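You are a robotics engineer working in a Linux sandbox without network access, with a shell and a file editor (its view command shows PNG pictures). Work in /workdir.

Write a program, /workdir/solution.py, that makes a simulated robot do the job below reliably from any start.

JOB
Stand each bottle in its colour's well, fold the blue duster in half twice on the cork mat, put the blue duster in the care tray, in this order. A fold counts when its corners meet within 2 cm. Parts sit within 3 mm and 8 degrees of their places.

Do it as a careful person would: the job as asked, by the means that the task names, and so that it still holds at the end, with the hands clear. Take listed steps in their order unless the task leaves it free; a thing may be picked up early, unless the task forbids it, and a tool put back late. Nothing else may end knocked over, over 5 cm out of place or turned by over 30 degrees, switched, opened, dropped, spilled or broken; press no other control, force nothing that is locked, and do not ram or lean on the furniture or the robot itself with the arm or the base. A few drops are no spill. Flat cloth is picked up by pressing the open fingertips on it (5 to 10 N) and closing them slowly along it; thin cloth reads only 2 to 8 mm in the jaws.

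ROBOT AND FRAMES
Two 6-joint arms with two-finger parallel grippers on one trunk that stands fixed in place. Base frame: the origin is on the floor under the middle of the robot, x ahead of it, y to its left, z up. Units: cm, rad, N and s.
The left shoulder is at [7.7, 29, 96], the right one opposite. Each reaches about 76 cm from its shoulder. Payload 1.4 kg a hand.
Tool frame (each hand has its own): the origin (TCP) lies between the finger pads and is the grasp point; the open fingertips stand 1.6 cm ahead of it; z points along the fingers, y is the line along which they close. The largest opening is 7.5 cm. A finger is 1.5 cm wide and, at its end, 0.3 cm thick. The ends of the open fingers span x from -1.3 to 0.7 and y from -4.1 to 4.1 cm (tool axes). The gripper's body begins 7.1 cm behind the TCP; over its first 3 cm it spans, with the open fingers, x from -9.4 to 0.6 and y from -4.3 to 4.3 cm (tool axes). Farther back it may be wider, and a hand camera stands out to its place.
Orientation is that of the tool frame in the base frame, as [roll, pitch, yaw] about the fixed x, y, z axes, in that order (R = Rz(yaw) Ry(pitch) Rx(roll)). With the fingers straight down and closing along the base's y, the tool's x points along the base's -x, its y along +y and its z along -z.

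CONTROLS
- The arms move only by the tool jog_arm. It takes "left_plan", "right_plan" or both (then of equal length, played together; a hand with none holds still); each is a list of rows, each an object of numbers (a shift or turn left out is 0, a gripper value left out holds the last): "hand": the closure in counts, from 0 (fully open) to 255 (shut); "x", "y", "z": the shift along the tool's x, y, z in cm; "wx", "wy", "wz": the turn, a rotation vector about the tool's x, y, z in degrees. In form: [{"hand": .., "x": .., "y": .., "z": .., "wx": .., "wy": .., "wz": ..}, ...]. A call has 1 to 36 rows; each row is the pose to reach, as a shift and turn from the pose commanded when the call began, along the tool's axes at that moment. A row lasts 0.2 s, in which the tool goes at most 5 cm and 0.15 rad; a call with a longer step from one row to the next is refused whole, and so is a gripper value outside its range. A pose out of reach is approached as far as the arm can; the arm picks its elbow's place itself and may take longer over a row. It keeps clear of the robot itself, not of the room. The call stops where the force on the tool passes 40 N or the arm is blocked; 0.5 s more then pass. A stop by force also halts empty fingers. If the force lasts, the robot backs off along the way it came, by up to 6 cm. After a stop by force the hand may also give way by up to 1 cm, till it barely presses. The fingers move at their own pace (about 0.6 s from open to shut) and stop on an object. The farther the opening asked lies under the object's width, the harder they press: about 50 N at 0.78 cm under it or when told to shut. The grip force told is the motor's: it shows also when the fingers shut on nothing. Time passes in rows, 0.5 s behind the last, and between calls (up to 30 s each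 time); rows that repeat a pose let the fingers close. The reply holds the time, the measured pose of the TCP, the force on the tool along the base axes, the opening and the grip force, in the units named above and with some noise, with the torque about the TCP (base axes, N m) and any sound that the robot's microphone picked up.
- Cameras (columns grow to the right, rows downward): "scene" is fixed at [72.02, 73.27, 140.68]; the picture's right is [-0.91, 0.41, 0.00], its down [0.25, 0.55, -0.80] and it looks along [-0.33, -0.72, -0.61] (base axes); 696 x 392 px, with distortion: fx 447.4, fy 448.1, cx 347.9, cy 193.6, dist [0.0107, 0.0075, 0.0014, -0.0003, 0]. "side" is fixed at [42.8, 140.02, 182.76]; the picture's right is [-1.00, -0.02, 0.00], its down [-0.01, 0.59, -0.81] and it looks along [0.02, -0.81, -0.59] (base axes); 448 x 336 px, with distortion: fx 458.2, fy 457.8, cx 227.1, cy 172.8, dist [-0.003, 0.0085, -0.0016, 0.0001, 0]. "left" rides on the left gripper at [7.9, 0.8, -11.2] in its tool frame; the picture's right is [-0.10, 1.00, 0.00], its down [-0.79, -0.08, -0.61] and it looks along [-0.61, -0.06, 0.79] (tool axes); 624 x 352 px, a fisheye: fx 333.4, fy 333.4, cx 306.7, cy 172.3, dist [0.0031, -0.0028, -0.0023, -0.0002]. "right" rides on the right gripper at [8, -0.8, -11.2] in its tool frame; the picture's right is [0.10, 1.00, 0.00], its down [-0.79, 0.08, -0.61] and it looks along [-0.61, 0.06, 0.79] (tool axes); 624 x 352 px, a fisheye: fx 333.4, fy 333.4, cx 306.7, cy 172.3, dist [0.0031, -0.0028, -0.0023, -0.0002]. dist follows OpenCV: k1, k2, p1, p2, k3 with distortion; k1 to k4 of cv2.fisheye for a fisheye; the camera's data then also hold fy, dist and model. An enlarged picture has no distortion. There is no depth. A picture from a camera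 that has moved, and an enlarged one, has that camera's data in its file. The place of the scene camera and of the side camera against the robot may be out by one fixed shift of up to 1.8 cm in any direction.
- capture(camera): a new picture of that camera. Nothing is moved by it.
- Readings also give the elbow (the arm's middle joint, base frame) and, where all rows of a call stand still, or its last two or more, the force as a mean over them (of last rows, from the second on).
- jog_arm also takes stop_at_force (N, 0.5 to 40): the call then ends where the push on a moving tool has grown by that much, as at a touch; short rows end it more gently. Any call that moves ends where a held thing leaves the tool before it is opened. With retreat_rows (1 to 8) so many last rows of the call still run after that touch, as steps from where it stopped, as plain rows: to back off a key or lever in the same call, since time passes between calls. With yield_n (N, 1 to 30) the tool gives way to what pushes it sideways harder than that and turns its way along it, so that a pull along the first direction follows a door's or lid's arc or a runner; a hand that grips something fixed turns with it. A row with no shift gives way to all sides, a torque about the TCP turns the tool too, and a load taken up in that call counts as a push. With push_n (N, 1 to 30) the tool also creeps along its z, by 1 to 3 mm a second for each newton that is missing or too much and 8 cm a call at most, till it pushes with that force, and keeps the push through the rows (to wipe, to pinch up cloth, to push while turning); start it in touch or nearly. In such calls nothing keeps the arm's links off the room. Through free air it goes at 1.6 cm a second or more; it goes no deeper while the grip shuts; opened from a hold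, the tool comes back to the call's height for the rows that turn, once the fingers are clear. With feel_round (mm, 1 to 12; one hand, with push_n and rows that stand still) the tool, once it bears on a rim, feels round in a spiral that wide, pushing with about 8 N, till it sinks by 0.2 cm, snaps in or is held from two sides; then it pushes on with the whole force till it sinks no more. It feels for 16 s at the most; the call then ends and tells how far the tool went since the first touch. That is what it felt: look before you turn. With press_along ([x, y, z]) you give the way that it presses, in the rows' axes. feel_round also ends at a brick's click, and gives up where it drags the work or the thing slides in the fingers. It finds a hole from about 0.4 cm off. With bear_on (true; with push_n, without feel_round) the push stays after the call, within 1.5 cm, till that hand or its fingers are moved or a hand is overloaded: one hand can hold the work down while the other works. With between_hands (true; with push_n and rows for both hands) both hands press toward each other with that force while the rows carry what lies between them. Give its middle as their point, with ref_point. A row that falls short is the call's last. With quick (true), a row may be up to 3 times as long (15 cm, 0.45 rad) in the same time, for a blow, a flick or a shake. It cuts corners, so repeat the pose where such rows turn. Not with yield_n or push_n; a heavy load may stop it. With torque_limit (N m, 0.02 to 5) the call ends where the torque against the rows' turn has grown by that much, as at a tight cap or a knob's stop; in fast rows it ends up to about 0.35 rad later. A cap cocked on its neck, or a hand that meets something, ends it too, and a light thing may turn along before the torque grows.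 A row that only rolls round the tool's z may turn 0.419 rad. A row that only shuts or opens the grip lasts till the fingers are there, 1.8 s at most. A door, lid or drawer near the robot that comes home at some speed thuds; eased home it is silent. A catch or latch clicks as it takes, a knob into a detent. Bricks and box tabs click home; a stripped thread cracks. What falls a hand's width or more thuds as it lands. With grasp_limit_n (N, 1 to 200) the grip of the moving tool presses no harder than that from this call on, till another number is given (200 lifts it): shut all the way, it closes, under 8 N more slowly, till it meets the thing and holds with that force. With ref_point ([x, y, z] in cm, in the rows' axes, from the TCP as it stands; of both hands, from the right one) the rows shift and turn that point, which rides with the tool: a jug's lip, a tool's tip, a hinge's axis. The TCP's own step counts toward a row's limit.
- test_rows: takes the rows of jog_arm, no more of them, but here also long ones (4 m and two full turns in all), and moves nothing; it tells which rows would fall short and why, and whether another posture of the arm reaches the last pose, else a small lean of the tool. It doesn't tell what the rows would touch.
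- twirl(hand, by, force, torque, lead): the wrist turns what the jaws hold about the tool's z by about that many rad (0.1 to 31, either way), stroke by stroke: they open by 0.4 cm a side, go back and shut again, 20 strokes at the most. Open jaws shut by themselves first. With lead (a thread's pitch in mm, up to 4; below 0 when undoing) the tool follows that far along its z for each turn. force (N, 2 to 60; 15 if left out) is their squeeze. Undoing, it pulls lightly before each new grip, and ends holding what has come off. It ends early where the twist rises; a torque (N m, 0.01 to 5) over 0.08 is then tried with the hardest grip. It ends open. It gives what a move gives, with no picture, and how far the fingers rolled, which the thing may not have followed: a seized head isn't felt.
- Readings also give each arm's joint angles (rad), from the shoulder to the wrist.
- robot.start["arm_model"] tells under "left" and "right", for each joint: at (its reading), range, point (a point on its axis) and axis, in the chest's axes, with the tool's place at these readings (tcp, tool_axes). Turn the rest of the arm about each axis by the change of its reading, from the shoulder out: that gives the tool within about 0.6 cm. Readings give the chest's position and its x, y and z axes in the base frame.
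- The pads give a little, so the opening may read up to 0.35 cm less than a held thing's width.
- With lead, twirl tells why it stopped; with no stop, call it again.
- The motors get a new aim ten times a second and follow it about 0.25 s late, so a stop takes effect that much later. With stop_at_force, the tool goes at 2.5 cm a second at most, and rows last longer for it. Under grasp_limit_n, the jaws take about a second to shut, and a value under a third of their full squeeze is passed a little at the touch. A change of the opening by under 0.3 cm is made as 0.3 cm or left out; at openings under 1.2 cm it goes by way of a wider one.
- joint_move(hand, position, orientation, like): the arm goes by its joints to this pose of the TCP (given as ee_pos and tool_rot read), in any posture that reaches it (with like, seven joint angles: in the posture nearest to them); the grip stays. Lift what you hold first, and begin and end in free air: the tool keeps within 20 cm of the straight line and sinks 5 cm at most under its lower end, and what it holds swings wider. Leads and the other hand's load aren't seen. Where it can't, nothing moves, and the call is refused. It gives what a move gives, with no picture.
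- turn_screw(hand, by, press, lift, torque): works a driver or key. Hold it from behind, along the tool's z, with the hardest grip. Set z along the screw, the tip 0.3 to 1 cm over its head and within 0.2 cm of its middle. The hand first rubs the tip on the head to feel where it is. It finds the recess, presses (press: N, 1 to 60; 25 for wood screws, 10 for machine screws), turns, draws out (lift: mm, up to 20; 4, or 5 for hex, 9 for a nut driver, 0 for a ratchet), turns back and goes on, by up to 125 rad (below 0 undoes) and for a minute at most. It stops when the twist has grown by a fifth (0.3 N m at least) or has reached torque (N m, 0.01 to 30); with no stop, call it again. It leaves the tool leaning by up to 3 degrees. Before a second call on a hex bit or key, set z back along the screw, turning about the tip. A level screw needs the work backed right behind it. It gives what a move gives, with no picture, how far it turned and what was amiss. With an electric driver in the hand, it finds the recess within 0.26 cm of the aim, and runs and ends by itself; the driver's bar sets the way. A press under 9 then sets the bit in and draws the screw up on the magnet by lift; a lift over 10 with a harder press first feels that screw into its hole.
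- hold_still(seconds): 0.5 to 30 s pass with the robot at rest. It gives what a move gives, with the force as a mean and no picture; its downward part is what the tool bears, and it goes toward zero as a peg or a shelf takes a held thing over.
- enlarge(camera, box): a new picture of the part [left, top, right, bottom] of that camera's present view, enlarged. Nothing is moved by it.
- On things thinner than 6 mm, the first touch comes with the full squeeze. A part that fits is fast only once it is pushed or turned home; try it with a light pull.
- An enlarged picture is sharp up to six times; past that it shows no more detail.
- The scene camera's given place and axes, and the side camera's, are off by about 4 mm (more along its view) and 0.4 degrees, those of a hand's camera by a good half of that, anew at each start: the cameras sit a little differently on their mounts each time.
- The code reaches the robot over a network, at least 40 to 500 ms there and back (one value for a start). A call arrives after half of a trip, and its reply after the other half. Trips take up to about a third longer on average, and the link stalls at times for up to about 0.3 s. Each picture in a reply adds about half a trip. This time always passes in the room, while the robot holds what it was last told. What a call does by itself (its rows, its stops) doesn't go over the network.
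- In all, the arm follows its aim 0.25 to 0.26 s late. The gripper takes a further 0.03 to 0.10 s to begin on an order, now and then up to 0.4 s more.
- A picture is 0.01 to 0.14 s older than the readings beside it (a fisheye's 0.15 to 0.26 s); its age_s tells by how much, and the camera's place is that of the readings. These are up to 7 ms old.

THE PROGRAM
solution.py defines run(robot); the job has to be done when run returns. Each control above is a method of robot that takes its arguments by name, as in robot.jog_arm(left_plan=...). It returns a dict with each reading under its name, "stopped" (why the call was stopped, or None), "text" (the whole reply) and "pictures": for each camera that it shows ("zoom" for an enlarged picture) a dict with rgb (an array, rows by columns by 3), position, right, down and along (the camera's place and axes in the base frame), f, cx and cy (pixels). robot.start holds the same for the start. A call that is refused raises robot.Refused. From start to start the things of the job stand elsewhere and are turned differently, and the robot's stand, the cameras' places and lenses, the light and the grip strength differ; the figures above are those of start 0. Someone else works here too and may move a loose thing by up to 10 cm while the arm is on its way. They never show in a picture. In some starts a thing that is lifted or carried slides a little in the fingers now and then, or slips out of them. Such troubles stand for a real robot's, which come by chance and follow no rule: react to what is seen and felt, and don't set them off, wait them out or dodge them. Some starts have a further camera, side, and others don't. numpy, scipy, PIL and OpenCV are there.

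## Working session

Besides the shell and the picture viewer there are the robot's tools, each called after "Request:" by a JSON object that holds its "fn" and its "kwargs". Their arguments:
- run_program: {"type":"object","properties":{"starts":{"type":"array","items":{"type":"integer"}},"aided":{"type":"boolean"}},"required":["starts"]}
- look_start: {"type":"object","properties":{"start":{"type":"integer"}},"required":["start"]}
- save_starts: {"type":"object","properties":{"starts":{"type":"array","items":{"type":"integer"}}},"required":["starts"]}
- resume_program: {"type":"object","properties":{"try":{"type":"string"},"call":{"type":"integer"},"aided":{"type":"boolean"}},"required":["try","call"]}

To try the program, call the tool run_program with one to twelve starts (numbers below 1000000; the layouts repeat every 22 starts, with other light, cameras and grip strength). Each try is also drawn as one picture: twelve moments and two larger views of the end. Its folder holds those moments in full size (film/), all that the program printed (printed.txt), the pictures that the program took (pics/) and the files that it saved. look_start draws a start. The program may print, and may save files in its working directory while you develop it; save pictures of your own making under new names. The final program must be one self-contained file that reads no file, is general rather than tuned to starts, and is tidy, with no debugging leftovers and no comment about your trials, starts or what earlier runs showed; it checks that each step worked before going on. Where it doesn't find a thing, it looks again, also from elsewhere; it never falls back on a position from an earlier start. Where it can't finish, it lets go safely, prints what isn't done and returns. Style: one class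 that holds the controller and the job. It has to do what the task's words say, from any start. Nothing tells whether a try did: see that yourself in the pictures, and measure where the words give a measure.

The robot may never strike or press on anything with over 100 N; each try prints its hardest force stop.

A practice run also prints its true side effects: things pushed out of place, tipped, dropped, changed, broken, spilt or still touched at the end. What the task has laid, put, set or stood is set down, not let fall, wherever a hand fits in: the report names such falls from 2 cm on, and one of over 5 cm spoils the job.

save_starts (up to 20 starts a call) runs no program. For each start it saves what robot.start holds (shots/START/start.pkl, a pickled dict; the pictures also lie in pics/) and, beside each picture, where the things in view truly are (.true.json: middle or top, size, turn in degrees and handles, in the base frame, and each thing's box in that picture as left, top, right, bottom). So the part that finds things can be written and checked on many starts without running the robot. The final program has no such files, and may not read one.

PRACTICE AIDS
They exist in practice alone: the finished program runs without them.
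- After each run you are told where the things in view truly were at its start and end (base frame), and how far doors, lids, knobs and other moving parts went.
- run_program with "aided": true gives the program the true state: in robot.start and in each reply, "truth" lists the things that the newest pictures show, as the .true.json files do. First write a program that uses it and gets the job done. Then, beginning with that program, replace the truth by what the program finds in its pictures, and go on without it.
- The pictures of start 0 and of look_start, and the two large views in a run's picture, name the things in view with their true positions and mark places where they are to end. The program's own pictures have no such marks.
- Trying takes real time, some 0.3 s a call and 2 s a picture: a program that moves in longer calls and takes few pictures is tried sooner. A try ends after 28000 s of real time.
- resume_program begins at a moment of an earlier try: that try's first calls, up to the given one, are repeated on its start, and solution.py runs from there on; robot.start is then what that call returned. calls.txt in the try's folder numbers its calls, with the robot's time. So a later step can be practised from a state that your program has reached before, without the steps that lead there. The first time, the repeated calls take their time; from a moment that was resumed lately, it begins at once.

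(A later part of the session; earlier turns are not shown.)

```bash
cd /workdir; cat src/30_ctl.py
```

```text
class CareKitJob:
    """The controller of both arms and the job that they do."""

    def __init__(self, robot):
        self.robot = robot
        self.state = robot.start
        chest = np.array(self.state["chest position"])
        self.arms = {h: arm_geometry(self.state["arm_model"][h], chest) for h in HANDS}
        self.errors = {h: np.zeros(len(ARM_SPREAD)) for h in HANDS}
        self.edges_seen = {h: [] for h in HANDS}
        self.fixed = [name for name in robot.start["pictures"] if name not in HANDS]
        self.errors.update({name: np.zeros(6) for name in self.fixed})
        self.gains = {name: np.ones(3, np.float32) for name in self.errors}
        self.views = {name: self.make_view(name, picture)
                      for name, picture in robot.start["pictures"].items()}
        self.mat = self.mat_yaw = self.bench = self.duster_place = None
        self.bottles, self.wells, self.seated, self.tray = {}, {}, set(), None
        self.slides = {}

    # ------------------------------------------------------------ cameras and calibration

    def make_view(self, name, picture):
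        axes = np.array([picture[key] for key in ("right", "down", "along")], float).T
        view = SimpleNamespace(
            name=name, rgb=picture["rgb"] * self.gains[name],
            given=(np.array(picture["position"], float), Rotation.from_matrix(axes).as_matrix()),
            focal=np.array([picture["f"], picture.get("fy", picture["f"])]),
            centre=np.array([picture["cx"], picture["cy"]]),
            dist=np.array(picture.get("dist", np.zeros(5)), float),
            fisheye=picture.get("model") == "fisheye",
            tool=self.reading(name) if name in HANDS else None)
        return self.locate(view)

    def camera_pose(self, view, error):
        position, axes = view.given
        if view.tool is None:
            return position + error[:3], turn(error[3:]) @ axes
        real = true_pose(self.arms[view.name], error, *view.tool)
        mount = view.tool[1].T
        return (real[0] + real[1] @ (mount @ (position - view.tool[0]) + error[15:18]),
                real[1] @ turn(error[18:]) @ mount @ axes)

    def locate(self, view):
        view.position, view.axes = self.camera_pose(view, self.errors[view.name])
        return view

    def mat_corners(self):
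        return at_height(rectangle(self.mat, self.mat_yaw, MAT_SIDE), self.mat[2])

    def find_mat(self):
        """Search the fixed cameras' pictures for a cork square, then fit it and them exactly."""
        step, chest = 0.6, np.array(self.state["chest position"])
        grid = plane_grid(chest + [50, 0, 0], 66, step)
        cells = plane_grid(np.zeros(2), 0.62 * MAT_SIDE, step)
        best = -np.inf
        for z in chest[2] - np.arange(10, 36, 1.5):
            warm = sum(np.nan_to_num(np.clip(sample(
                warmth(self.views[name].rgb), project(self.views[name], at_height(grid, z))),
                0.02, 0.2) - 0.11) for name in self.fixed).astype(np.float32)
            for yaw in np.radians(np.arange(-12, 13, 3)):
                depth = MAT_SIDE / 2 - abs(cells @ turn(UP * yaw)[:2, :2]).max(-1)
                template = np.sign(depth) * (abs(depth) < 2.5)
                score = cv2.filter2D(warm, -1, template.astype(np.float32))
                if score.max() > best:
                    best = score.max()
                    self.mat = at_height(grid.reshape(-1, 2)[score.argmax()], z)
                    self.mat_yaw = yaw
        for reach in (14, 6, 3):
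            self.fit_mat(reach)
        self.bench, self.duster_place = self.mat[2] - MAT_THICKNESS, self.mat[:2]

    def balance(self, view):
        """Set a camera's colour gains so that the bench round the mat comes out mid grey."""
        corners = rectangle(self.mat, self.mat_yaw, MAT_SIDE + 4)
        band = np.linspace(corners, np.roll(corners, 1, 0), 40)
        values = np.nan_to_num(sample(view.rgb, project(view, at_height(band, self.bench))))
        values = values[(abs(warmth(values)) < 0.13) & (values.sum(-1) > 150)]
        if len(values) > 10:
            gain = (125 / np.median(values, 0)).astype(np.float32)
            self.gains[view.name] *= gain
            view.rgb *= gain

    def look(self, name):
        """A new picture; one from a hand also refines that arm's calibration."""
        if name in HANDS:
            time.sleep(STEADYING_TIME)
        view = self.make_view(name, self.robot.capture(camera=name)["pictures"][name])
        if name in HANDS:
            self.calibrate(view)
        self.views[name] = view
        return view

    def look_closer(self, name, points):
        """An enlarged picture that holds these points, as far as the camera sees them."""
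        size = self.views[name].rgb.shape[1::-1]
        pixels = project(self.views[name], points).reshape(-1, 2)
        low, high = np.clip([pixels.min(0), pixels.max(0)], 0, size)
        if (high - low).min() < 12:
            return self.look(name)
        reply = self.robot.enlarge(camera=name, box=[int(edge) for edge in (*low, *high)])
        return self.make_view(name, reply["pictures"]["zoom"])

    def fit_mat(self, reach):
        middle, yaw = self.mat, self.mat_yaw
        seen = {name: mat_edge_rays(self.views[name], self.mat_corners(), reach)
                for name in self.fixed}
        seen = {name: edges for name, edges in seen.items() if edges}
        if not seen:
            raise Unfinished("the cork mat was not found")

        def misfit(x):
            parts = [x[4:] / np.tile(CAMERA_SPREAD, len(seen))]
            for error, (name, (rays, ends)) in zip(x[4:].reshape(-1, 6), seen.items()):
                moved = (ends - middle) @ turn(UP * x[3]).T + middle + x[:3]
                miss = edge_misfit(*self.camera_pose(self.views[name], error), rays, moved)
                parts.append(np.arcsinh(miss / 0.5))
            return np.concatenate(parts)

        start = np.concatenate([np.zeros(4)] + [self.errors[name] for name in seen])
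        x = least_squares(misfit, start, x_scale="jac").x
        self.mat, self.mat_yaw = middle + x[:3], yaw + x[3]
        for error, name in zip(x[4:].reshape(-1, 6), seen):
            self.errors[name] = error
            self.locate(self.views[name])

    def calibrate(self, view):
        """Refine an arm's errors by the mat's edges in one more picture of its camera."""
        hand, seen = view.name, self.edges_seen[view.name]

        def misfit(x, pictures):
            error = x * ARM_SPREAD
            return np.concatenate([x] + [
                np.arcsinh(edge_misfit(*self.camera_pose(v, error), *edges)) * 3 / len(edges[0]) ** 0.5
                for v, edges in pictures])

        seen[:] = seen[:4] + seen[4:][-6:]
        for reach in (36, 12, 4) if not seen else (16, 5) if len(seen) < 4 else (6,):
            edges = mat_edge_rays(view, self.mat_corners(), reach)
            if edges is None:
                return
            fit = least_squares(misfit, self.errors[hand] / ARM_SPREAD,
                                args=(seen + [(view, edges)],), max_nfev=12)
            self.errors[hand] = fit.x * ARM_SPREAD
            self.locate(view)
        seen.append((view, edges))

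    # ------------------------------------------------------------ moving

    def reading(self, hand):
        return (np.array(self.state[hand + "_ee_pos"], float),
                Rotation.from_euler("xyz", self.state[hand + "_tool_rot"]).as_matrix())

    def pose(self, hand):
        return true_pose(self.arms[hand], self.errors[hand], *self.reading(hand))

    def opening(self, hand):
        return self.state[hand + "_gripper_width"]

    def jog(self, plans, **options):
        self.state = self.robot.jog_arm(**{h + "_plan": rows for h, rows in plans.items()}, **options)
        return self.state["stopped"] or ("out of reach" if "out of reach" in self.state["text"] else None)

    def move(self, paths, speed=4.0, opening=None, **options):
        """Lead hands in step along straight lines through world poses, `speed` cm a row.

        Returns why the robot stopped early, or None."""
        begin = {hand: self.reading(hand) for hand in paths}
        track = {hand: [begin[hand]] for hand in paths}
        for goals in zip(*paths.values()):
            legs = {}
            for hand, goal in zip(paths, goals):
                position, axes = read_pose(self.arms[hand], self.errors[hand], *goal)
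                start = track[hand][-1]
                legs[hand] = start, position - start[0], turn_vector(start[1].T @ axes)
            count = int(max(max(norm(shift) / speed, norm(spin) / 0.14)
                            for _, shift, spin in legs.values())) + 1
            for hand, (start, shift, spin) in legs.items():
                track[hand] += [(start[0] + shift * part, start[1] @ turn(spin * part))
                                for part in np.arange(1, count + 1) / count]
        for first in range(0, len(track[hand]) - 1, 36):
            plans = {}
            for hand, poses in track.items():
                origin, axes = poses[first]
                plans[hand] = [make_row(axes.T @ (p - origin), turn_vector(axes.T @ r), opening)
                               for p, r in poses[first + 1:first + 37]]
            if stopped := self.jog(plans, **options):
                return stopped
        return None

    def shift(self, hand, by, **options):
        position, axes = self.pose(hand)
        return self.move({hand: [(position + by, axes)]}, **options)

    def settle(self, goals, within=0.12):
        """Work off what the soft joints leave of the way to these poses."""
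        for _ in range(4):
            off = {hand: [goal] for hand, goal in goals.items()
                   if norm(self.pose(hand)[0] - goal[0]) > within}
            if not off or self.move(off):
                return

    def set_fingers(self, hands, opening, **options):
        return self.jog({hand: [make_row(opening=opening)] for hand in hands}, **options)

    def margins(self, hand, pose):
        """How far a world pose stays from the arm's limits and its camera from the robot's body."""
        arm, error = self.arms[hand], self.errors[hand]
        real = true_pose(arm, error, *pose)
        position, axes = 2 * pose[0] - real[0], pose[1] @ real[1].T @ pose[1]
        camera = position + axes @ HAND_BALLS[-1, :3] - arm.base
        shelf = max(camera[0] - SHELF_CORNER[0], camera[2] - SHELF_CORNER[1])
        column = max(norm(camera[:2]) - COLUMN_CORNER[0], camera[2] - COLUMN_CORNER[1])
        return np.append(inverse(arm, position, axes)[1], [shelf / 8, column / 8])

    def margin(self, hand, pose):
        return self.margins(hand, pose).min()

    def outward(self, hand, point):
        return bearing(point[:2] - self.arms[hand].base[:2])

    def reachable(self, hand, position, tilt=0.3, roll=0.0, heading=None):
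        """The pose at this place whose lean is nearest to `tilt` and well within reach."""
        heading = self.outward(hand, position) if heading is None else heading
        poses = [(np.asarray(position, float), tool_axes(heading, lean, roll))
                 for lean in sorted(np.arange(0, 1.7, 0.06), key=lambda lean: abs(lean - tilt))]
        return max(poses, key=lambda pose: min(self.margin(hand, pose), 0.14))

    def body(self, hand, pose, opening):
        """Centres and radii of balls that hold the fingers, the hand and the forearm."""
        finger = FINGER_BALLS + [0, opening / 2, 0, 0]
        balls = np.r_[finger, finger * [1, -1, 1, 1], HAND_BALLS]
        arm = self.arms[hand]
        points = forward(arm, inverse(arm, *pose)[0])[2]
        return (np.r_[pose[0] + balls[:, :3] @ pose[1].T, np.linspace(points[3], points[2], 5)],
                np.r_[balls[:, 3], [4.5] * 5])

    def clearance(self, centres, radii, ignore=None):
        """Least gap between balls and the bench, the tray and the bottles."""
        gaps = [centres[:, 2] - self.bench]
        if self.tray is not None:
            local = abs((centres[:, :2] - self.tray.middle) @ turn(UP * self.tray.yaw)[:2, :2])
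            gaps.append(norm(np.maximum(np.c_[local - TRAY_SIZE / 2, gaps[0] - TRAY_HEIGHT], 0)))
        for colour, foot in self.bottles.items():
            if colour != ignore:
                aside, above = norm(centres[:, :2] - foot[:2]), centres[:, 2] - foot[2]
                for radius, top in ((BOTTLE_RADIUS, CAP_SPAN[0]), (CAP_RADIUS, CAP_SPAN[1])):
                    gaps.append(norm(np.maximum(np.c_[aside - radius, above - top], 0)))
        return (np.min(gaps, 0) - radii).min()

    def gaps(self, poses):
        """Gaps between the arms at these poses; a hand without one stays where it is."""
        return gaps_between(*(arm_corners(self.arms[hand], *(poses.get(hand) or self.pose(hand)))
                              for hand in HANDS))

    def stances_for(self, tips, wishes, start=None, level=(), apart=HANDS_APART):
        """Stances near to those wished that put hands' fingertips at points, within reach and
        clear of each other and the room, and what they lack of that (0 if nothing).

        A hand without a point stays where it is. A `level` one has both fingertips equally high."""
        still = {hand: self.pose(hand) for hand in HANDS if hand not in tips}

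        def misfit(x):
            soft, hard, poses = [], [], dict(still)
            for (hand, tip), stance in zip(tips.items(), x.reshape(-1, 3)):
                poses[hand] = position, axes = self.tip_pose(tip, stance)
                soft += [*(stance - wishes[hand]), 20 * (hand in level) * axes[2, 1]]
                hard += [*(25 * (SPARE_MARGINS - self.margins(hand, poses[hand]))),
                         1.2 - self.clearance(position + HAND_BALLS[:, :3] @ axes.T, HAND_BALLS[:, 3])]
            return np.concatenate([soft, np.maximum(np.r_[hard, apart - self.gaps(poses)], 0)])

        guesses = [[start[hand]] if start else
                   [wishes[hand] + np.r_[lean * direction(self.outward(hand, tip)), 0] for lean in (0, 0.7)]
                   for hand, tip in tips.items()]
        fit = min((least_squares(misfit, np.concatenate(guess), x_scale=0.3, ftol=1e-3, xtol=1e-3, max_nfev=30)
                   for guess in itertools.product(*guesses)), key=lambda fit: fit.cost)
        return dict(zip(tips, fit.x.reshape(-1, 3))), fit.fun[4 * len(tips):].max()

    @staticmethod
    def tip_pose(tip, stance):
        axes = stance_axes(stance)
        return tip - axes @ FINGERTIP, axes

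    def tip(self, hand):
        position, axes = self.pose(hand)
        return position + axes @ FINGERTIP

    def stance(self, hand):
        position, axes = self.pose(hand)
        stance, outward = stance_of(axes), self.outward(hand, position)
        return np.r_[stance[:2], outward + wrap(stance[2] - outward)]

    def lead(self, ways, wishes=None, speed=3.5, **options):
        """Lead fingertips in step along straight lines through points, while the hands turn
        evenly into the stances wished."""
        first = {hand: self.stance(hand) for hand in ways}
        wishes = wishes or {hand: upright(stance[2]) for hand, stance in first.items()}
        points = np.array([[self.tip(hand), *way] for hand, way in ways.items()])
        turns = max(norm(wishes[hand] - first[hand]) for hand in ways)
        lengths = norm(np.diff(points, axis=1)).max(0) + 0.01
        counts = (lengths * max(1 / 7, turns / lengths.sum() / 0.5)).astype(int) + 1
        steps = np.concatenate([np.linspace(points[:, k], points[:, k + 1], count + 1)[1:]
                                for k, count in enumerate(counts)])
        stances, paths = first, {hand: [] for hand in ways}
        for k, step in enumerate(steps):
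            left = 1 - (k + 1) / len(steps)
            tips = dict(zip(ways, step))
            stances = self.stances_for(tips, {h: wishes[h] + left * (first[h] - wishes[h]) for h in ways},
                                       stances)[0]
            for hand in ways:
                paths[hand].append(self.tip_pose(tips[hand], stances[hand]))
        return self.move(paths, speed=speed, **options)

    def joint_path(self, hand, goal, pace):
        """Poses along a turn of all joints, arched upward as far as the way needs. With a `pace`
        under 1 the wrist rolls early, over 1 late."""
        def room(pose):
            return min(self.clearance(*self.body(hand, pose, 5)), 3 + 8 * self.margins(hand, pose)[-2:].min())

        arm, start = self.arms[hand], self.pose(hand)
        first, last = inverse(arm, *start)[0], inverse(arm, *goal)[0]
        parts = np.linspace(0, 1, 13)[1:-1]
        enough, paths = min(3.0, room(start), room(goal)) - 0.3, []
        for lift in (0, 0.12, 0.25, 0.4, 0.55):
            joints = first + parts[:, None] ** np.r_[[1] * 5, pace] * (last - first)
            joints[:, 1] -= lift * np.sin(np.pi * parts) ** 0.5
            path = [forward(arm, angles)[:2] for angles in joints]
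            paths.append((min(map(room, path)), path))
            if paths[-1][0] > enough:
                break
        return max(paths, key=lambda option: option[0])[1] + [goal]

    def travel(self, goals, opening=None):
        """Move hands through free air to these poses, past each other."""
        options = []
        for pace in (1, 0.3, 3):
            paths = {hand: self.joint_path(hand, goal, pace) for hand, goal in goals.items()}
            gaps = [self.gaps(dict(zip(paths, poses))).min() for poses in zip(*paths.values())]
            options.append((min(gaps), pace, paths))
            if min(gaps) > min(HANDS_APART, gaps[0], gaps[-1]) - 0.3:
                break
        _, pace, paths = max(options, key=lambda option: option[0])
        length = max(norm(self.pose(h)[0] - goal[0]) + 30 * norm(turn_vector(self.pose(h)[1].T @ goal[1]))
                     for h, goal in goals.items())
        every = 2 if length > 60 or pace != 1 else 3 if length > 20 else 6
        return self.move({hand: path[every - 1::every] for hand, path in paths.items()},
                         speed=4.8, opening=opening)

    def lookout(self, hand, heading, out=22.0, height=23.0):
        """A pose near the shoulder from which the hand's camera overlooks the bench."""
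        place = self.arms[hand].base[:2] + out * direction(heading)
        return self.reachable(hand, at_height(place, self.bench + height), 0.0)

    def get_bearings(self):
        """Find the mat and calibrate the cameras and the arms by it."""
        self.find_mat()
        for hand in HANDS:
            self.calibrate(self.views[hand])
        for view in self.views.values():
            self.balance(view)
        toward = {hand: self.outward(hand, self.mat) for hand in HANDS}
        for left, right in (((toward["left"] - 0.2, 33, 17), (toward["right"] - 0.25, 36, 21)),
                            ((toward["left"] + 0.3, 22, 23), (toward["right"] - 0.5, 22, 23))):
            self.travel({"left": self.lookout("left", *left), "right": self.lookout("right", *right)})
            for hand in HANDS:
                self.look(hand)

    def note(self, *values):
        pass
```

```bash
cd /workdir; cat src/40_bottles.py
```

```text
    # ------------------------------------------------------------ bottles and wells

    def search_well(self, colour, views, centre, half, step):
        """The best match of a coloured ring at the tray's height, and how much of it shows."""
        grid = at_height(plane_grid(centre, half + 4, step), self.bench + TRAY_HEIGHT)
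        radius = norm(plane_grid(np.zeros(2), 4, step))
        ring = (radius > RING_RADII[0]) & (radius < RING_RADII[1])
        around = ~ring & (radius > 1.2) & (radius < 3.6)
        template = (ring / ring.sum() - around / around.sum()).astype(np.float32)
        scores = [cv2.filter2D(shows_colour(sample(view.rgb, project(view, grid)), colour)
                               .astype(np.float32), -1, template) for view in views]
        best = np.argmax(sum(np.maximum(score, 0) for score in scores))
        return grid.reshape(-1, 3)[best], max(score.flat[best] for score in scores)

    def search_bottle(self, colour, views, centre, half, foot_z):
        """The foot of the best match of an upright bottle, and the match's score (up to 1)."""
        feet = at_height(plane_grid(centre, half, 0.3), foot_z)
        scores = []
        for view in views:
            has = shows_colour(view.rgb, colour).astype(np.float32)
            toward = at_height(unit(view.position[:2] - feet[..., :2]), 0) * BOTTLE_RADIUS
            side = np.cross(UP, toward)

            def share(*offsets):
                return np.nan_to_num(np.mean([sample(has, project(view, feet + offset))
                                              for offset in offsets], 0))

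            label = share(*(0.75 * toward + 0.65 * k * side + z * UP
                            for k in (-1, 1) for z in (3.0, 5.0, 6.9)))
            cap = share(*(0.35 * k * side + z * UP for k in (-1, 1) for z in (9.3, 10.6)))
            blank = share(toward + 1.5 * UP, toward + 8.0 * UP, 1.4 * side + 4 * UP,
                          -1.4 * side + 4 * UP, side + 10.5 * UP, -side + 10.5 * UP)
            scores.append(np.maximum(0.7 * label + 0.3 * cap - blank, 0))
        total = cv2.GaussianBlur(sum(scores), (0, 0), 1)
        return feet.reshape(-1, 3)[total.argmax()], max(s.flat[total.argmax()] for s in scores)

    def find_well(self, colour, views):
        """Look for a well's ring and note its place. Tells whether it was seen."""
        place, score = self.search_well(colour, views, self.mat - [0, 20, 0], 45, 0.25)
        if score > 0.25:
            self.wells[colour] = self.search_well(colour, views, place, 0.5, 0.05)[0]
        return score > 0.25

    def find_bottle(self, colour, views):
        """Look for a standing bottle and note its place. Tells whether it was seen."""
        z = self.bench + TRAY_FLOOR * (colour in self.seated)
        foot, score = self.search_bottle(colour, views, self.mat - [0, 20, 0], 42, z)
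        if score > 0.45:
            self.bottles[colour] = fit_rims(colour, views, bottle_rim, foot, UP, [0.6, 0.6, 0.2, 1e-3])[0]
        return score > 0.45

    def find_kit(self, views, held=None):
        """Find the bottles, the wells and from these the tray. Tells whether all were seen."""
        for colour in COLOURS:
            if colour != held and not self.find_bottle(colour, views):
                return False
            if colour in self.seated:
                self.wells[colour] = at_height(self.bottles[colour], self.bench + TRAY_HEIGHT)
            elif not self.find_well(colour, views):
                return False
        rings = np.array(list(self.wells.values()))[:, :2]
        middle = rings.mean(0)
        away = across(np.linalg.svd(rings - middle)[2][0])
        away *= np.sign(away @ middle)
        self.tray = SimpleNamespace(middle=middle - WELLS_FROM_TRAY_MIDDLE * away,
                                    bed=middle - WELLS_FROM_TRAY_BED * away, yaw=bearing(away))
        return norm(rings - middle).max() < 9

    def seek_kit(self):
        """Look for bottles and tray, from more and more places till all are found."""
        if self.find_kit([self.look(name) for name in self.fixed] + [self.views["right"]]):
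            return
        for heading in (0.3, -0.1, 0.7):
            self.travel({"right": self.lookout("right", heading)}, FULL_OPENING)
            if self.find_kit([self.look(name) for name in (*self.fixed, "right")]):
                return
        raise Unfinished("a bottle or its well was not found")

    def room(self, pose, opening, colour):
        """Least gap between the right hand and all but one bottle, less for want of reach."""
        gap = self.clearance(*self.body("right", pose, opening), ignore=colour)
        return min(gap, 1.5) + 20 * min(self.margin("right", pose) - 0.12, 0)

    def best_hold(self, colour, foot, tilt):
        """The roomiest pose of this lean round a bottle standing at `foot`, and its merit."""
        point, options = foot + BOTTLE_GRASP_HEIGHT * UP, []
        for aside in (0, 0.2, -0.2, 0.4, -0.4, 0.65, -0.65, 1.0, -1.0):
            axes = tool_axes(self.outward("right", point) + aside, tilt)
            places = point, point + CARRY_HEIGHT * UP, point - STAND_OFF * axes[:, 2]
            room = min(self.room((place, axes), BOTTLE_OPENING, colour) for place in places)
            options.append((room - 0.5 * abs(aside), (point, axes)))
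        return max(options, key=lambda option: option[0])

    def plan_bottle(self, colour):
        """The best lean to take a bottle and to stand it in its well, and its merit."""
        feet = self.bottles[colour], at_height(self.wells[colour], self.bench + TRAY_FLOOR)
        return max((min(self.best_hold(colour, foot, tilt)[0] for foot in feet)
                    - 0.4 * abs(tilt - 0.45), tilt) for tilt in np.arange(0.05, 1.1, 0.1))

    def take_bottle(self, colour, tilt):
        """Come up to a bottle, look again, and grip it. Tells whether it is held."""
        point, axes = self.best_hold(colour, self.bottles[colour], tilt)[1]
        self.travel({"right": (point - STAND_OFF * axes[:, 2], axes)}, BOTTLE_OPENING)
        expected, view = self.bottles[colour], self.look("right")
        if not self.find_bottle(colour, [view]) or norm(self.bottles[colour] - expected) > 1.5:
            return False
        point = at_height(self.bottles[colour], self.bench + BOTTLE_GRASP_HEIGHT)
        if self.move({"right": [(point, axes)]}, speed=2.5) is None:
            self.settle({"right": (point, axes)}, 0.25)
            self.set_fingers(["right"], 0, grasp_limit_n=BOTTLE_GRIP)
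            if self.holds_bottle():
                del self.bottles[colour]
                return True
        self.let_go_of_bottle()
        return False

    def holds_bottle(self):
        return abs(self.opening("right") - 2 * BOTTLE_RADIUS) < 0.6

    def let_go_of_bottle(self):
        self.set_fingers(["right"], BOTTLE_OPENING - 0.5)
        self.shift("right", -STAND_OFF * self.pose("right")[1][:, 2])

    def carry_bottle(self, goal):
        """Take the held bottle to a pose, low over the bench and round what stands in the way."""
        start = self.pose("right")
        spin = turn_vector(start[1].T @ goal[1])
        vias = at_height(plane_grid((start[0] + goal[0]) / 2, 12, 4), goal[0][2]).reshape(-1, 3)
        ways = [[via] for via in sorted(vias, key=lambda p: norm(p - start[0]) + norm(p - goal[0]))]
        ways.append([place + BOTTLE_HEIGHT * UP for place in (start[0], goal[0])])
        for way in ways:
            places = np.array([start[0], *way, goal[0]])
            parts = np.r_[0, np.cumsum(norm(np.diff(places, axis=0)))] + 1e-6
            path = [(np.array([np.interp(part, parts, values) for values in places.T]),
                     start[1] @ turn(spin * part / parts[-1]))
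                    for part in np.linspace(0, parts[-1], int(parts[-1] / 2.5) + 2)[1:]]
            if all(self.clearance(pose[0][None] - 2 * UP, BOTTLE_RADIUS) > 1.2
                   and self.room(pose, 2 * BOTTLE_RADIUS, None) > 0.3 for pose in path[1:-1]):
                break
        return self.move({"right": path})

    def sight_held_bottle(self, colour, grip):
        """From one picture: the held bottle's foot and axis in tool axes, and the well below."""
        view = self.look("right")
        position, axes = self.pose("right")
        foot, axis, share = fit_rims(colour, [view], bottle_rim, position + axes @ grip[0],
                                     axes @ grip[1], [0.5, 0.5, 0.7, 0.06])
        girth = at_height(direction(np.arange(0, 2 * np.pi, 0.4)).T, 0) * (BOTTLE_RADIUS + 0.12)
        blank_out(view, np.r_[foot + girth, foot + CAP_SPAN[0] * axis + girth])
        ring = self.search_well(colour, [view], self.wells[colour], 2.0, 0.1)[0]
        ring, _, ring_share = fit_rims(colour, [view], ring_rim, ring, UP, [0.6, 0.6, 0.4, 1e-3])
        self.note("held", (foot - position) @ axes, axis, share, "ring", ring, ring - self.wells[colour], ring_share)
        return ((foot - position) @ axes, axis @ axes), ring if ring_share > 0.15 else None

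    def lower_bottle(self, grip, ring):
        """Lower the held bottle into the ring, and up again if it meets the rim. Tells if it's in."""
        axes = self.pose("right")[1]
        lean = np.cross(axes @ grip[1], UP)
        axes = turn(unit(lean) * max(norm(lean) - 0.025, 0)) @ axes

        def step_to(height):
            self.move({"right": [(ring + height * UP - axes @ grip[0], axes)]}, speed=0.7)
            position, turned = self.pose("right")
            self.note("step", height, position + turned @ grip[0] - ring)
            return position + turned @ grip[0] - ring

        off = step_to(1.4)
        for _ in range(6):
            if norm(off[:2]) < 0.15 and off[2] < 0.8 or norm(off[:2]) > 1:
                break
            off = step_to(max(min(off[2] - 0.4, 0.7), min(off[2], 0.3)))
        depth = TRAY_HEIGHT - TRAY_FLOOR
        if norm(off[:2]) < 0.5 and any(step_to(-1.0)[2] < -0.55 for _ in range(2)):
            if any(step_to(-depth - 0.1)[2] < 0.6 - depth for _ in range(2)):
                return True
        self.shift("right", (1.8 - off[2] + depth) * UP)
        return False

    def bring_bottle(self, colour, tilt):
        """Carry the held bottle to the tray, look whether that is still there, then go on to hold
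        it over its well. Tells whether it is still held."""
        for short in (12, 12, 0):
            floor = at_height(self.wells[colour], self.bench + TRAY_FLOOR)
            point, axes = self.best_hold(colour, floor, tilt)[1]
            point = point + at_height(-short * direction(self.tray.yaw), CARRY_HEIGHT)
            if norm(point - self.pose("right")[0]) > 3:
                self.carry_bottle((point, axes))
                if not self.holds_bottle():
                    return False
                if short:
                    self.find_kit([self.look(name) for name in self.fixed], colour)
        return True

    def seat_bottle(self, colour, tilt):
        """Carry the held bottle to its well, put it in and let go."""
        up = self.pose("right")[1][2]
        grip = -BOTTLE_GRASP_HEIGHT * up, up
        self.shift("right", CARRY_HEIGHT * UP, speed=2.5)
        for _ in range(5):
            if not self.holds_bottle() or not self.bring_bottle(colour, tilt):
                return
            grip, ring = self.sight_held_bottle(colour, grip)
            if ring is not None and self.lower_bottle(grip, ring):
                break
        else:
            raise Unfinished(f"the {colour} bottle does not go into its well")
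        floor = at_height(self.wells[colour], self.bench + TRAY_FLOOR)
        self.let_go_of_bottle()
        foot, axis, share = fit_rims(colour, [self.look("right")], bottle_rim, floor, UP,
                                     [0.5, 0.5, 0.7, 0.01])
        self.note("seated", foot - floor, axis, share)
        if share > 0.3 and norm(foot - floor) < 1.2:
            self.seated.add(colour)

    def stand_bottles(self):
        for _ in range(9):
            self.seek_kit()
            plans = {colour: self.plan_bottle(colour) for colour in COLOURS if colour not in self.seated}
            if not plans:
                return
            colour = max(plans, key=lambda c: plans[c][0] - 0.02 * self.bottles[c][0])
            self.note("plans", plans)
            if self.take_bottle(colour, plans[colour][1]):
                self.seat_bottle(colour, plans[colour][1])
        raise Unfinished("a bottle could not be stood in its well")
```

```bash
cd /workdir; cat src/50_duster.py src/60_fold.py
```

```text
    # ------------------------------------------------------------ seeing the duster

    def duster_votes(self, view, grid):
        """For cells on the mat's plane: 1 where a view shows the duster, -1 where it shows none."""
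        rgb = np.nan_to_num(sample(view.rgb, project(view, at_height(grid, self.mat[2] + 0.1))))
        warm, light = warmth(rgb), rgb.sum(-1)
        inside = MAT_SIDE / 2 - abs((grid - self.mat[:2]) @ turn(UP * self.mat_yaw)[:2, :2]).max(-1)
        bare = np.where(inside > 0.3, warm > 0.06, (warm > -0.07) & (light > 220) & (light < 560))
        return (warm < -0.08).astype(np.float32) - bare

    def look_at_duster(self, hands=("left",)):
        """Map the duster from the fixed cameras and these hands' cameras."""
        grid = plane_grid(self.duster_place, 34, MAP_STEP)
        around = at_height(rectangle(self.duster_place, 0, 50), self.mat[2])
        views = [self.look_closer(name, around) for name in self.fixed]
        views += [self.look(hand) for hand in hands]
        votes = np.array([self.duster_votes(view, grid) for view in views])
        mask = ndimage.binary_opening((votes.max(0) > 0) & (votes.min(0) >= 0), iterations=2)
        parts, count = ndimage.label(mask)
        if count == 0:
            return None
        mask = ndimage.binary_fill_holes(parts == 1 + np.bincount(parts[mask])[1:].argmax())
        return make_map(grid, mask, ~votes.any(0), views)

    def overlook(self, hand, point):
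        """A pose from which a hand's camera sees the place past its own fingers."""
        base = self.arms[hand].base[:2]
        place = base + unit(point - base) * np.clip(norm(point - base) - 19, 20, 42)
        place[1] = min(place[1], -8) if hand == "right" else max(place[1], 12)
        return self.reachable(hand, at_height(place, self.mat[2] + 29), 0.2)

    def survey_duster(self):
        """Stand back and map the duster; look from elsewhere too where a part is hidden."""
        for attempt, hands in enumerate((("left",), ("left",), HANDS)):
            self.travel({hand: self.overlook(hand, self.duster_place) if hand in hands
                         else self.lookout(hand, 0.1) for hand in HANDS}, FULL_OPENING)
            duster = self.look_at_duster(hands)
            if duster is not None:
                self.duster_place = duster.middle
                if duster.hidden < 3 or attempt == 2:
                    return duster
        raise Unfinished("the duster was not found")

    def shift_seen(self, hand, duster, point):
        """How far a hand's camera sees the duster's outline near a point off the map's, or None
        if it isn't there any more."""
        reach, half = 6, 25
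        votes = self.duster_votes(self.look(hand), plane_grid(point, half * MAP_STEP, MAP_STEP))
        mapped = duster.depth_at(plane_grid(point, (half + reach) * MAP_STEP, MAP_STEP)) > 0
        match = cv2.matchTemplate(2 * mapped.astype(np.float32) - 1, votes, cv2.TM_CCORR)
        match /= abs(votes).sum() + 1
        shifts = -plane_grid(np.zeros(2), reach * MAP_STEP, MAP_STEP)
        best = (match - 0.01 * norm(shifts) ** 2).argmax()
        self.note("seen", hand, shifts.reshape(-1, 2)[best], match.flat[best], match[reach, reach])
        there = mapped[reach:-reach, reach:-reach]
        if match.flat[best] > 0.9:
            return shifts.reshape(-1, 2)[best]
        return np.zeros(2) if (votes[there] < 0).mean() < 0.2 else None

    def sight_corner(self, hand, guess, inward, reach):
        """A corner of the duster as this hand's camera sees it."""
        grid = plane_grid(guess, reach + 4, MAP_STEP)
        corner = fit_corner(self.duster_votes(self.look(hand), grid), grid, guess, inward, 3.5, reach)
        self.note("SIGHT", hand, corner.place - self.mat[:2], corner.place - guess, np.degrees(wrap(bearing(corner.inward) - bearing(inward))), "%.3f" % corner.wrong)
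        return corner

    # ------------------------------------------------------------ pinching the duster

    def on_mat(self, place, height=0.0):
        return at_height(place, self.mat[2] + height)

    def pinch_stances(self, spots, holding=()):
        """The stances in which hands pinch at their spots, and what these lack. A hand that is
        `holding` the duster keeps its fingertips in place and leans to make room."""
        tips = {hand: self.tip(hand) for hand in holding}
        wishes = {hand: self.stance(hand) for hand in holding}
        for hand, spot in spots.items():
            outward = self.outward(hand, spot.place)
            facing = outward + wrap(bearing(spot.inward) + np.pi / 2 - outward, np.pi)
            tips[hand] = self.on_mat(spot.place + direction(outward), -0.5)
            wishes[hand] = upright(facing if spot.facing is None else spot.facing)
        return self.stances_for(tips, wishes, level=spots)

    def best_hands(self, *spots):
        """Which hand should take which spot, or None if they can't."""
        options = [dict(zip(hands, spots)) for hands in itertools.permutations(HANDS, len(spots))]
        if len(spots) == 2:
            options = [o for o in options if unit(o["left"].place - o["right"].place)[1] > -0.45]
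        costs = []
        for option in options:
            stances, lack = self.pinch_stances(option)
            costs.append(np.inf if lack > 0.5 else max(norm(s[:2]) for s in stances.values()))
        self.note("hands", [list(o) for o in options], costs)
        return options[np.argmin(costs)] if min(costs) < 1.1 else None

    def reach_over(self, spots, stances, height=7.0):
        tips = {hand: self.on_mat(spot.place, height) for hand, spot in spots.items()}
        stances = self.stances_for(tips, stances, stances)[0]
        return self.travel({hand: self.tip_pose(tips[hand], stances[hand]) for hand in spots},
                           max(spot.width for spot in spots.values()))

    def press(self, hand, spot):
        """Bear on the duster and shut the fingers, with the outer one doing the sliding.

        The wrist is turned against the give that the push causes in it."""
        (position, axes), tip, arm = self.pose(hand), self.tip(hand), self.arms[hand]
        wrist = forward(arm, inverse(arm, position, axes)[0])[2][3]
        hinge = at_height(across(direction(self.outward(hand, wrist))), 0)
        spin = -WRIST_GIVE * spot.force * (np.cross(tip - wrist, UP) @ hinge) * hinge
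        swing, down = np.cross(spin, position - wrist), (self.mat[2] - 0.8 - tip[2]) * UP
        closing = unit(axes[:2, 1])
        slide = at_height(closing * np.sign(closing @ spot.inward), 0) * spot.slide / 2
        rows = [make_row((down * sunk + swing * braced) @ axes, spin * braced @ axes, spot.width)
                for sunk, braced in ((0.4, 0), (0.7, 0.1), (1, 0.5), (1, 1), (1, 1))]
        for opening in np.linspace(spot.width, 0, int(spot.width / 0.55) + 1)[1:]:
            rows.append(make_row((down + swing + slide * (spot.width - opening)) @ axes,
                                 spin @ axes, opening))
        self.jog({hand: rows}, push_n=spot.force, press_along=(-UP @ axes).tolist(), grasp_limit_n=200)
        self.set_fingers([hand], 0)
        return swing, spin

    def ease_up(self, braces, height):
        """Take back the push and the wrists' turn of a pinch, and lift by about this height."""
        plans = {}
        for hand, (swing, spin) in braces.items():
            axes = self.pose(hand)[1]
            plans[hand] = [make_row(part * ((height + 2) * UP - swing) @ axes, -part * spin @ axes)
                           for part in (0.33, 0.67, 1)]
        self.jog(plans)

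    def pinch(self, spots, duster, lift=2.5, holding=()):
        """Pinch the duster at a spot for each hand and lift it a little. Tells whether all hold it."""
        stances = self.pinch_stances(spots, holding)[0]
        for hand in holding:
            self.move({hand: [self.tip_pose(self.tip(hand), stances[hand])]})
        self.reach_over(spots, stances)
        for hand, spot in spots.items():
            shift = self.shift_seen(hand, duster, spot.place)
            if shift is None or norm(self.tip(hand)[:2] - spot.place) > 4:
                return False
            spot.place = spot.place + shift
        for height in (2.0, 0.9):
            self.move({hand: [self.tip_pose(self.on_mat(spot.place, height), stances[hand])]
                       for hand, spot in spots.items()}, speed=2.5)
        if any(norm(self.tip(hand) - self.on_mat(spot.place)) > 3.5 for hand, spot in spots.items()):
            return False
        braces = {}
        for hand, spot in spots.items():
            self.note("tip off", hand, self.tip(hand) - self.on_mat(spot.place), self.stance(hand))
            braces[hand] = self.press(hand, spot)
            self.note("pressed", hand, self.tip(hand) - self.on_mat(spot.place + spot.inward * spot.width / 2))
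        self.ease_up(braces, lift)
        self.note("lifted", *[self.opening(hand) for hand in spots], *[self.tip(h) - self.on_mat(p.place + p.inward * p.width / 2) for h, p in spots.items()])
        return self.holds_duster(*spots)

    def holds_duster(self, *hands):
        return all(0.06 < self.opening(hand) < 2.5 for hand in hands)

    def sweep(self, lanes, way, path, wishes, speed=2.5):
        """Lead fingertips side by side along a way, through distances from their lanes' starts
        and heights over the mat."""
        return self.lead({hand: [self.on_mat(start + distance * way, height) for distance, height in path]
                          for hand, start in lanes.items()}, wishes, speed)

    def release(self, wipes, opening=2.5):
        """Open hands, stroke the tips that they held flat by these shifts, and lift them clear."""
        stances = {hand: self.stance(hand) for hand in wipes}
        self.set_fingers(wipes, opening)
        self.lead({hand: [self.tip(hand) + at_height(wipe, 0), self.tip(hand) + at_height(1.2 * wipe, 6)]
                   for hand, wipe in wipes.items()}, stances, speed=2.5)

    def let_go(self):
        """Set down what the hands may hold of the duster, open them and lift them clear."""
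        for hand in filter(self.holds_duster, HANDS):
            self.lead({hand: [self.on_mat(self.tip(hand), min(self.tip(hand)[2] - self.mat[2], 1.5))]})
        if low := [hand for hand in HANDS if self.tip(hand)[2] < self.mat[2] + 6]:
            self.release(dict.fromkeys(low, np.zeros(2)), 4.5)

    # ------------------------------------------------------------ opening and folding the duster

    def work_place(self):
        """Where the open duster's near right corner belongs: on the mat, with all in reach."""
        corner = rectangle(self.mat, self.mat_yaw, MAT_SIDE - 2.6)[0]
        return np.array([max(corner[0], self.arms["right"].base[0] + 28), corner[1]])

    def hang(self, wishes):
        """Lift the duster clear of the mat, square it to the robot and pull it taut.

        Returns the span between the hands."""
        tips = np.array([self.tip(hand) for hand in wishes])
        first, half = tips.mean(0), (tips[0] - tips[-1]) * [0.5, 0.5, 0]
        last = self.on_mat(self.work_place() + [-7, DUSTER_SIDE / 2], DUSTER_SIDE + 3.5)
        spin = UP * wrap(np.pi / 2 - bearing(half))
        self.lead({hand: [first + (last - first) * [part ** 2, part, np.sin(part * np.pi / 2)]
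                          + side * turn(spin * part) @ half for part in (0.25, 0.5, 0.75, 1)]
                   for hand, side in zip(wishes, (1, -1))}, wishes)
        if self.holds_duster(*HANDS):
            half = np.array([0, 0.7 * DUSTER_SIDE, 0])
            self.lead({"left": [last + half], "right": [last - half]}, wishes, stop_at_force=6)
        tips = np.array([self.tip(hand) for hand in wishes])
        return norm(tips[0] - tips[-1])

    def draw_out(self, wishes):
        """Hang the duster up and draw it out over the mat, away from the robot.

        Returns the starts of the hands' lanes, at the duster's near edge."""
        span = self.hang(wishes) - 0.7
        right = self.work_place() + [0, np.clip((DUSTER_SIDE - span) / 2, 1.5, 4)]
        lanes = {"left": right + [0, max(span, 10)], "right": right}
        lanes = {hand: lanes[hand] for hand in wishes}
        self.sweep(lanes, AHEAD, [(-5, 29), (3, 23), (DRAWN_OUT - 5, 5), (DRAWN_OUT, 3)], wishes, 3.5)
        self.duster_place = self.work_place() + DUSTER_SIDE / 2
        return lanes

    def lay_down(self, lanes, wishes):
        """Set the held edge down at the lanes' far ends. Returns where each hand let go of it."""
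        self.sweep(lanes, AHEAD, [(DRAWN_OUT + 0.5, 1.5)], wishes)
        places = {hand: self.tip(hand)[:2] for hand in lanes if self.holds_duster(hand)}
        self.release(dict.fromkeys(lanes, 2 * AHEAD), 4.5)
        return places

    def spread(self, duster, known, one_handed):
        """Take the duster by its likeliest corners and lay it out. Returns where corners were let go."""
        odds = corner_odds(duster, known)
        self.note("odds", odds, (duster.outline[duster.tips] - self.mat[:2]).round().tolist())
        singles = [[spot_at_tip(duster, tip)] for tip in duster.tips[np.argsort(-odds)]]
        pairs = itertools.islice(pairs_to_spread(duster, odds), 0 if one_handed else 4)
        for option in itertools.chain(pairs, singles, [[make_spot(duster.middle, AHEAD)]]):
            if spots := self.best_hands(*option):
                break
        else:
            raise Unfinished("the duster is out of reach")
        self.planned(duster, spots)
        self.pinch(spots, duster)
        wishes = {hand: upright(0) for hand in HANDS if self.holds_duster(hand)}
        if not wishes:
            return known
        if len(wishes) < len(spots):
            self.travel({hand: self.lookout(hand, 0.1) for hand in HANDS if hand not in wishes})
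        places = self.lay_down(self.draw_out(wishes), wishes)
        return [place for hand, place in places.items() if spots[hand].corner]

    def fold_in_half(self, duster, corners):
        """Hang the duster by two corners, draw it out, and bring them back onto the other two.

        Tells whether it came to that."""
        spots = {hand: scoop(corner.place, corner.inward, 3.25, 4.2) for hand, corner in corners.items()}
        wishes = {"left": upright(np.pi / 4), "right": upright(-np.pi / 4)}
        for hand, side in zip(HANDS, (1, -1)):
            spots[hand].facing = bearing(spots[hand].inward) + side * np.pi / 2
        self.planned(duster, spots)
        if not self.pinch(spots, duster):
            return False
        lanes = self.draw_out(wishes)
        span = norm(lanes["left"] - lanes["right"])
        self.stage("drawn")
        if self.holds_duster(*HANDS) and abs(span - CORNERS_APART) < 1.5:
            self.sweep(lanes, AHEAD, [(21.5, 8), (17, 12.5), (12.5, 9.5), (7.5, 5.5)], wishes)
            under = {hand: self.sight_corner(hand, lanes[hand] + [0, side * 1.8],
                                             unit([1, -side]), 4.0) for hand, side in zip(HANDS, (1, -1))}
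            self.stage("hover")
            edge = under["left"].place - under["right"].place
            if (self.holds_duster(*HANDS) and abs(norm(edge) - DUSTER_SIDE + 0.5) < 1.6
                    and max(corner.wrong for corner in under.values()) < 0.06):
                along, middle = unit(edge), under["right"].place + edge / 2
                ahead = -across(along)
                lanes = {"left": middle + along * span / 2, "right": middle - along * span / 2}
                wishes = {hand: wish + [0, 0, bearing(ahead)] for hand, wish in wishes.items()}
                for point in self.v["place1"]:
                    self.sweep(lanes, ahead, [point], wishes, 1.5)
                self.stage("placed")
                self.release({"left": self.v["wipe1"] * unit(along - ahead), "right": self.v["wipe1"] * unit(-along - ahead)}, self.v["open1"])
                self.duster_place = middle + ahead * DUSTER_SIDE / 4
                return True
            self.sweep(lanes, AHEAD, [(12.5, 9.5), (17, 12.5), (21.5, 8), (DRAWN_OUT, 3)], wishes)
        self.lay_down(lanes, wishes)
        return False

    def fold_strip(self, duster, box):
        """Take the halved duster by its right end and bring that onto the left end."""
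        right = corner_of(duster, box.corner, unit(box.ahead + box.left)).place
        left = corner_of(duster, box.corner + box.size[1] * box.left, unit(box.ahead - box.left)).place
        ahead, facing = box.ahead, bearing(box.ahead)
        spine = box.corner + (box.size[0] - 2) * ahead
        spots = {"right": scoop(right, unit(ahead + box.left), 3.7, 5), "left": scoop(spine, box.left, 3.1, 5)}
        spots["right"].facing, spots["left"].facing = facing - np.pi / 4, facing
        self.planned(duster, spots)
        if not (self.pinch({"right": spots["right"]}, duster, 1.5)
                and self.pinch({"left": spots["left"]}, duster, 1.5, holding=["right"])):
            return
        offsets = {"left": (spine - right) @ ahead + 0.7, "right": 2.3}
        wishes = dict.fromkeys(HANDS, np.r_[-0.5 * box.left, facing])

        def carry(path, stances):
            self.sweep({"left": left + offsets["left"] * ahead + 0.7 * -box.left,
                        "right": left + offsets["right"] * ahead}, -box.left, path, stances)

        carry([(21.5, 8), (17, 13)], {hand: (wishes[hand] + self.stance(hand)) / 2 for hand in HANDS})
        self.stage("apex")
        carry([(12.5, 9.5), (8.0, 5.7)], wishes)
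        seen = self.sight_corner("right", left, unit(ahead - box.left), 2.0)
        self.stage("hover2")
        if seen.wrong < 0.06:
            left = seen.place
        carry([self.v["place2"]], wishes)
        self.stage("placed2")
        self.release(dict.fromkeys(HANDS, 4.5 * box.left))
        self.duster_place = left + (ahead - box.left) * DUSTER_SIDE / 4

    def stow(self, duster, box):
        """Take the folded duster by its last crease and draw it over the rim into the tray."""
        crease = box.corner + box.ahead * box.size[0] / 2
        spot = scoop(crease, box.left, 3.2, 5)
        spot.facing = bearing(box.ahead)
        if self.v["grip3"] == "ridge":
            spot = make_spot(crease + 1.0 * box.left, box.ahead, 6, 0)
            spot.facing = bearing(box.left)
        self.planned(duster, {"right": spot})
        if not self.pinch({"right": spot}, duster, 1.5):
            return
        start = self.tip("right")[:2]
        self.sweep({"right": start}, -box.left, [(3, 3), (9, 6)], {"right": self.stance("right")})
        self.find_kit([self.look(name) for name in self.fixed])
        self.stage("lifted3")
        way = -across(direction(self.tray.yaw))
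        wishes = {"right": upright(self.tray.yaw + (self.v["grip3"] == "ridge") * np.pi / 2)}
        self.sweep({"right": self.tray.bed}, way, [(-12, 6)], wishes)
        self.sweep({"right": self.tray.bed}, way, [(-7.5, 5), (-4, 2.6), (self.v["end3"], 2.2)], wishes)
        self.duster_place = self.tray.bed
        self.stage("in3")
        self.release({"right": self.v["wipe3"] * way}, 3.0 if self.v["grip3"] == "scoop" else 6)
        self.stage("done3")
        return True

    def fold_and_stow_duster(self):
        folds, known, rounds = 0, None, 0
        for _ in range(self.rounds):
            self.let_go()
            duster = self.survey_duster()
            box = box_of(duster)
            self.note("BOX", folds, box.corner - self.mat[:2], np.degrees(bearing(box.ahead)), box.size, box.filled)
            if folds == 2 and abs(box.size - HALF_SIDE).max() < 2:
                self.save()
                if self.stow(duster, box):
                    return
            elif folds and abs(box.size - [HALF_SIDE, DUSTER_SIDE - 0.5]).max() < 2:
                self.save()
                self.fold_strip(duster, box)
                folds = 2
            elif duster.area > 0.55 * DUSTER_SIDE ** 2 and (corners := clean_edge(duster)):
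                self.save()
                folds, known, rounds = int(self.fold_in_half(duster, corners)), [], 0
            else:
                folds, rounds = 0, rounds + 1
                known = self.spread(duster, known, rounds % 5 == 0)
        raise Unfinished("the duster could not be folded and put in the tray")
```

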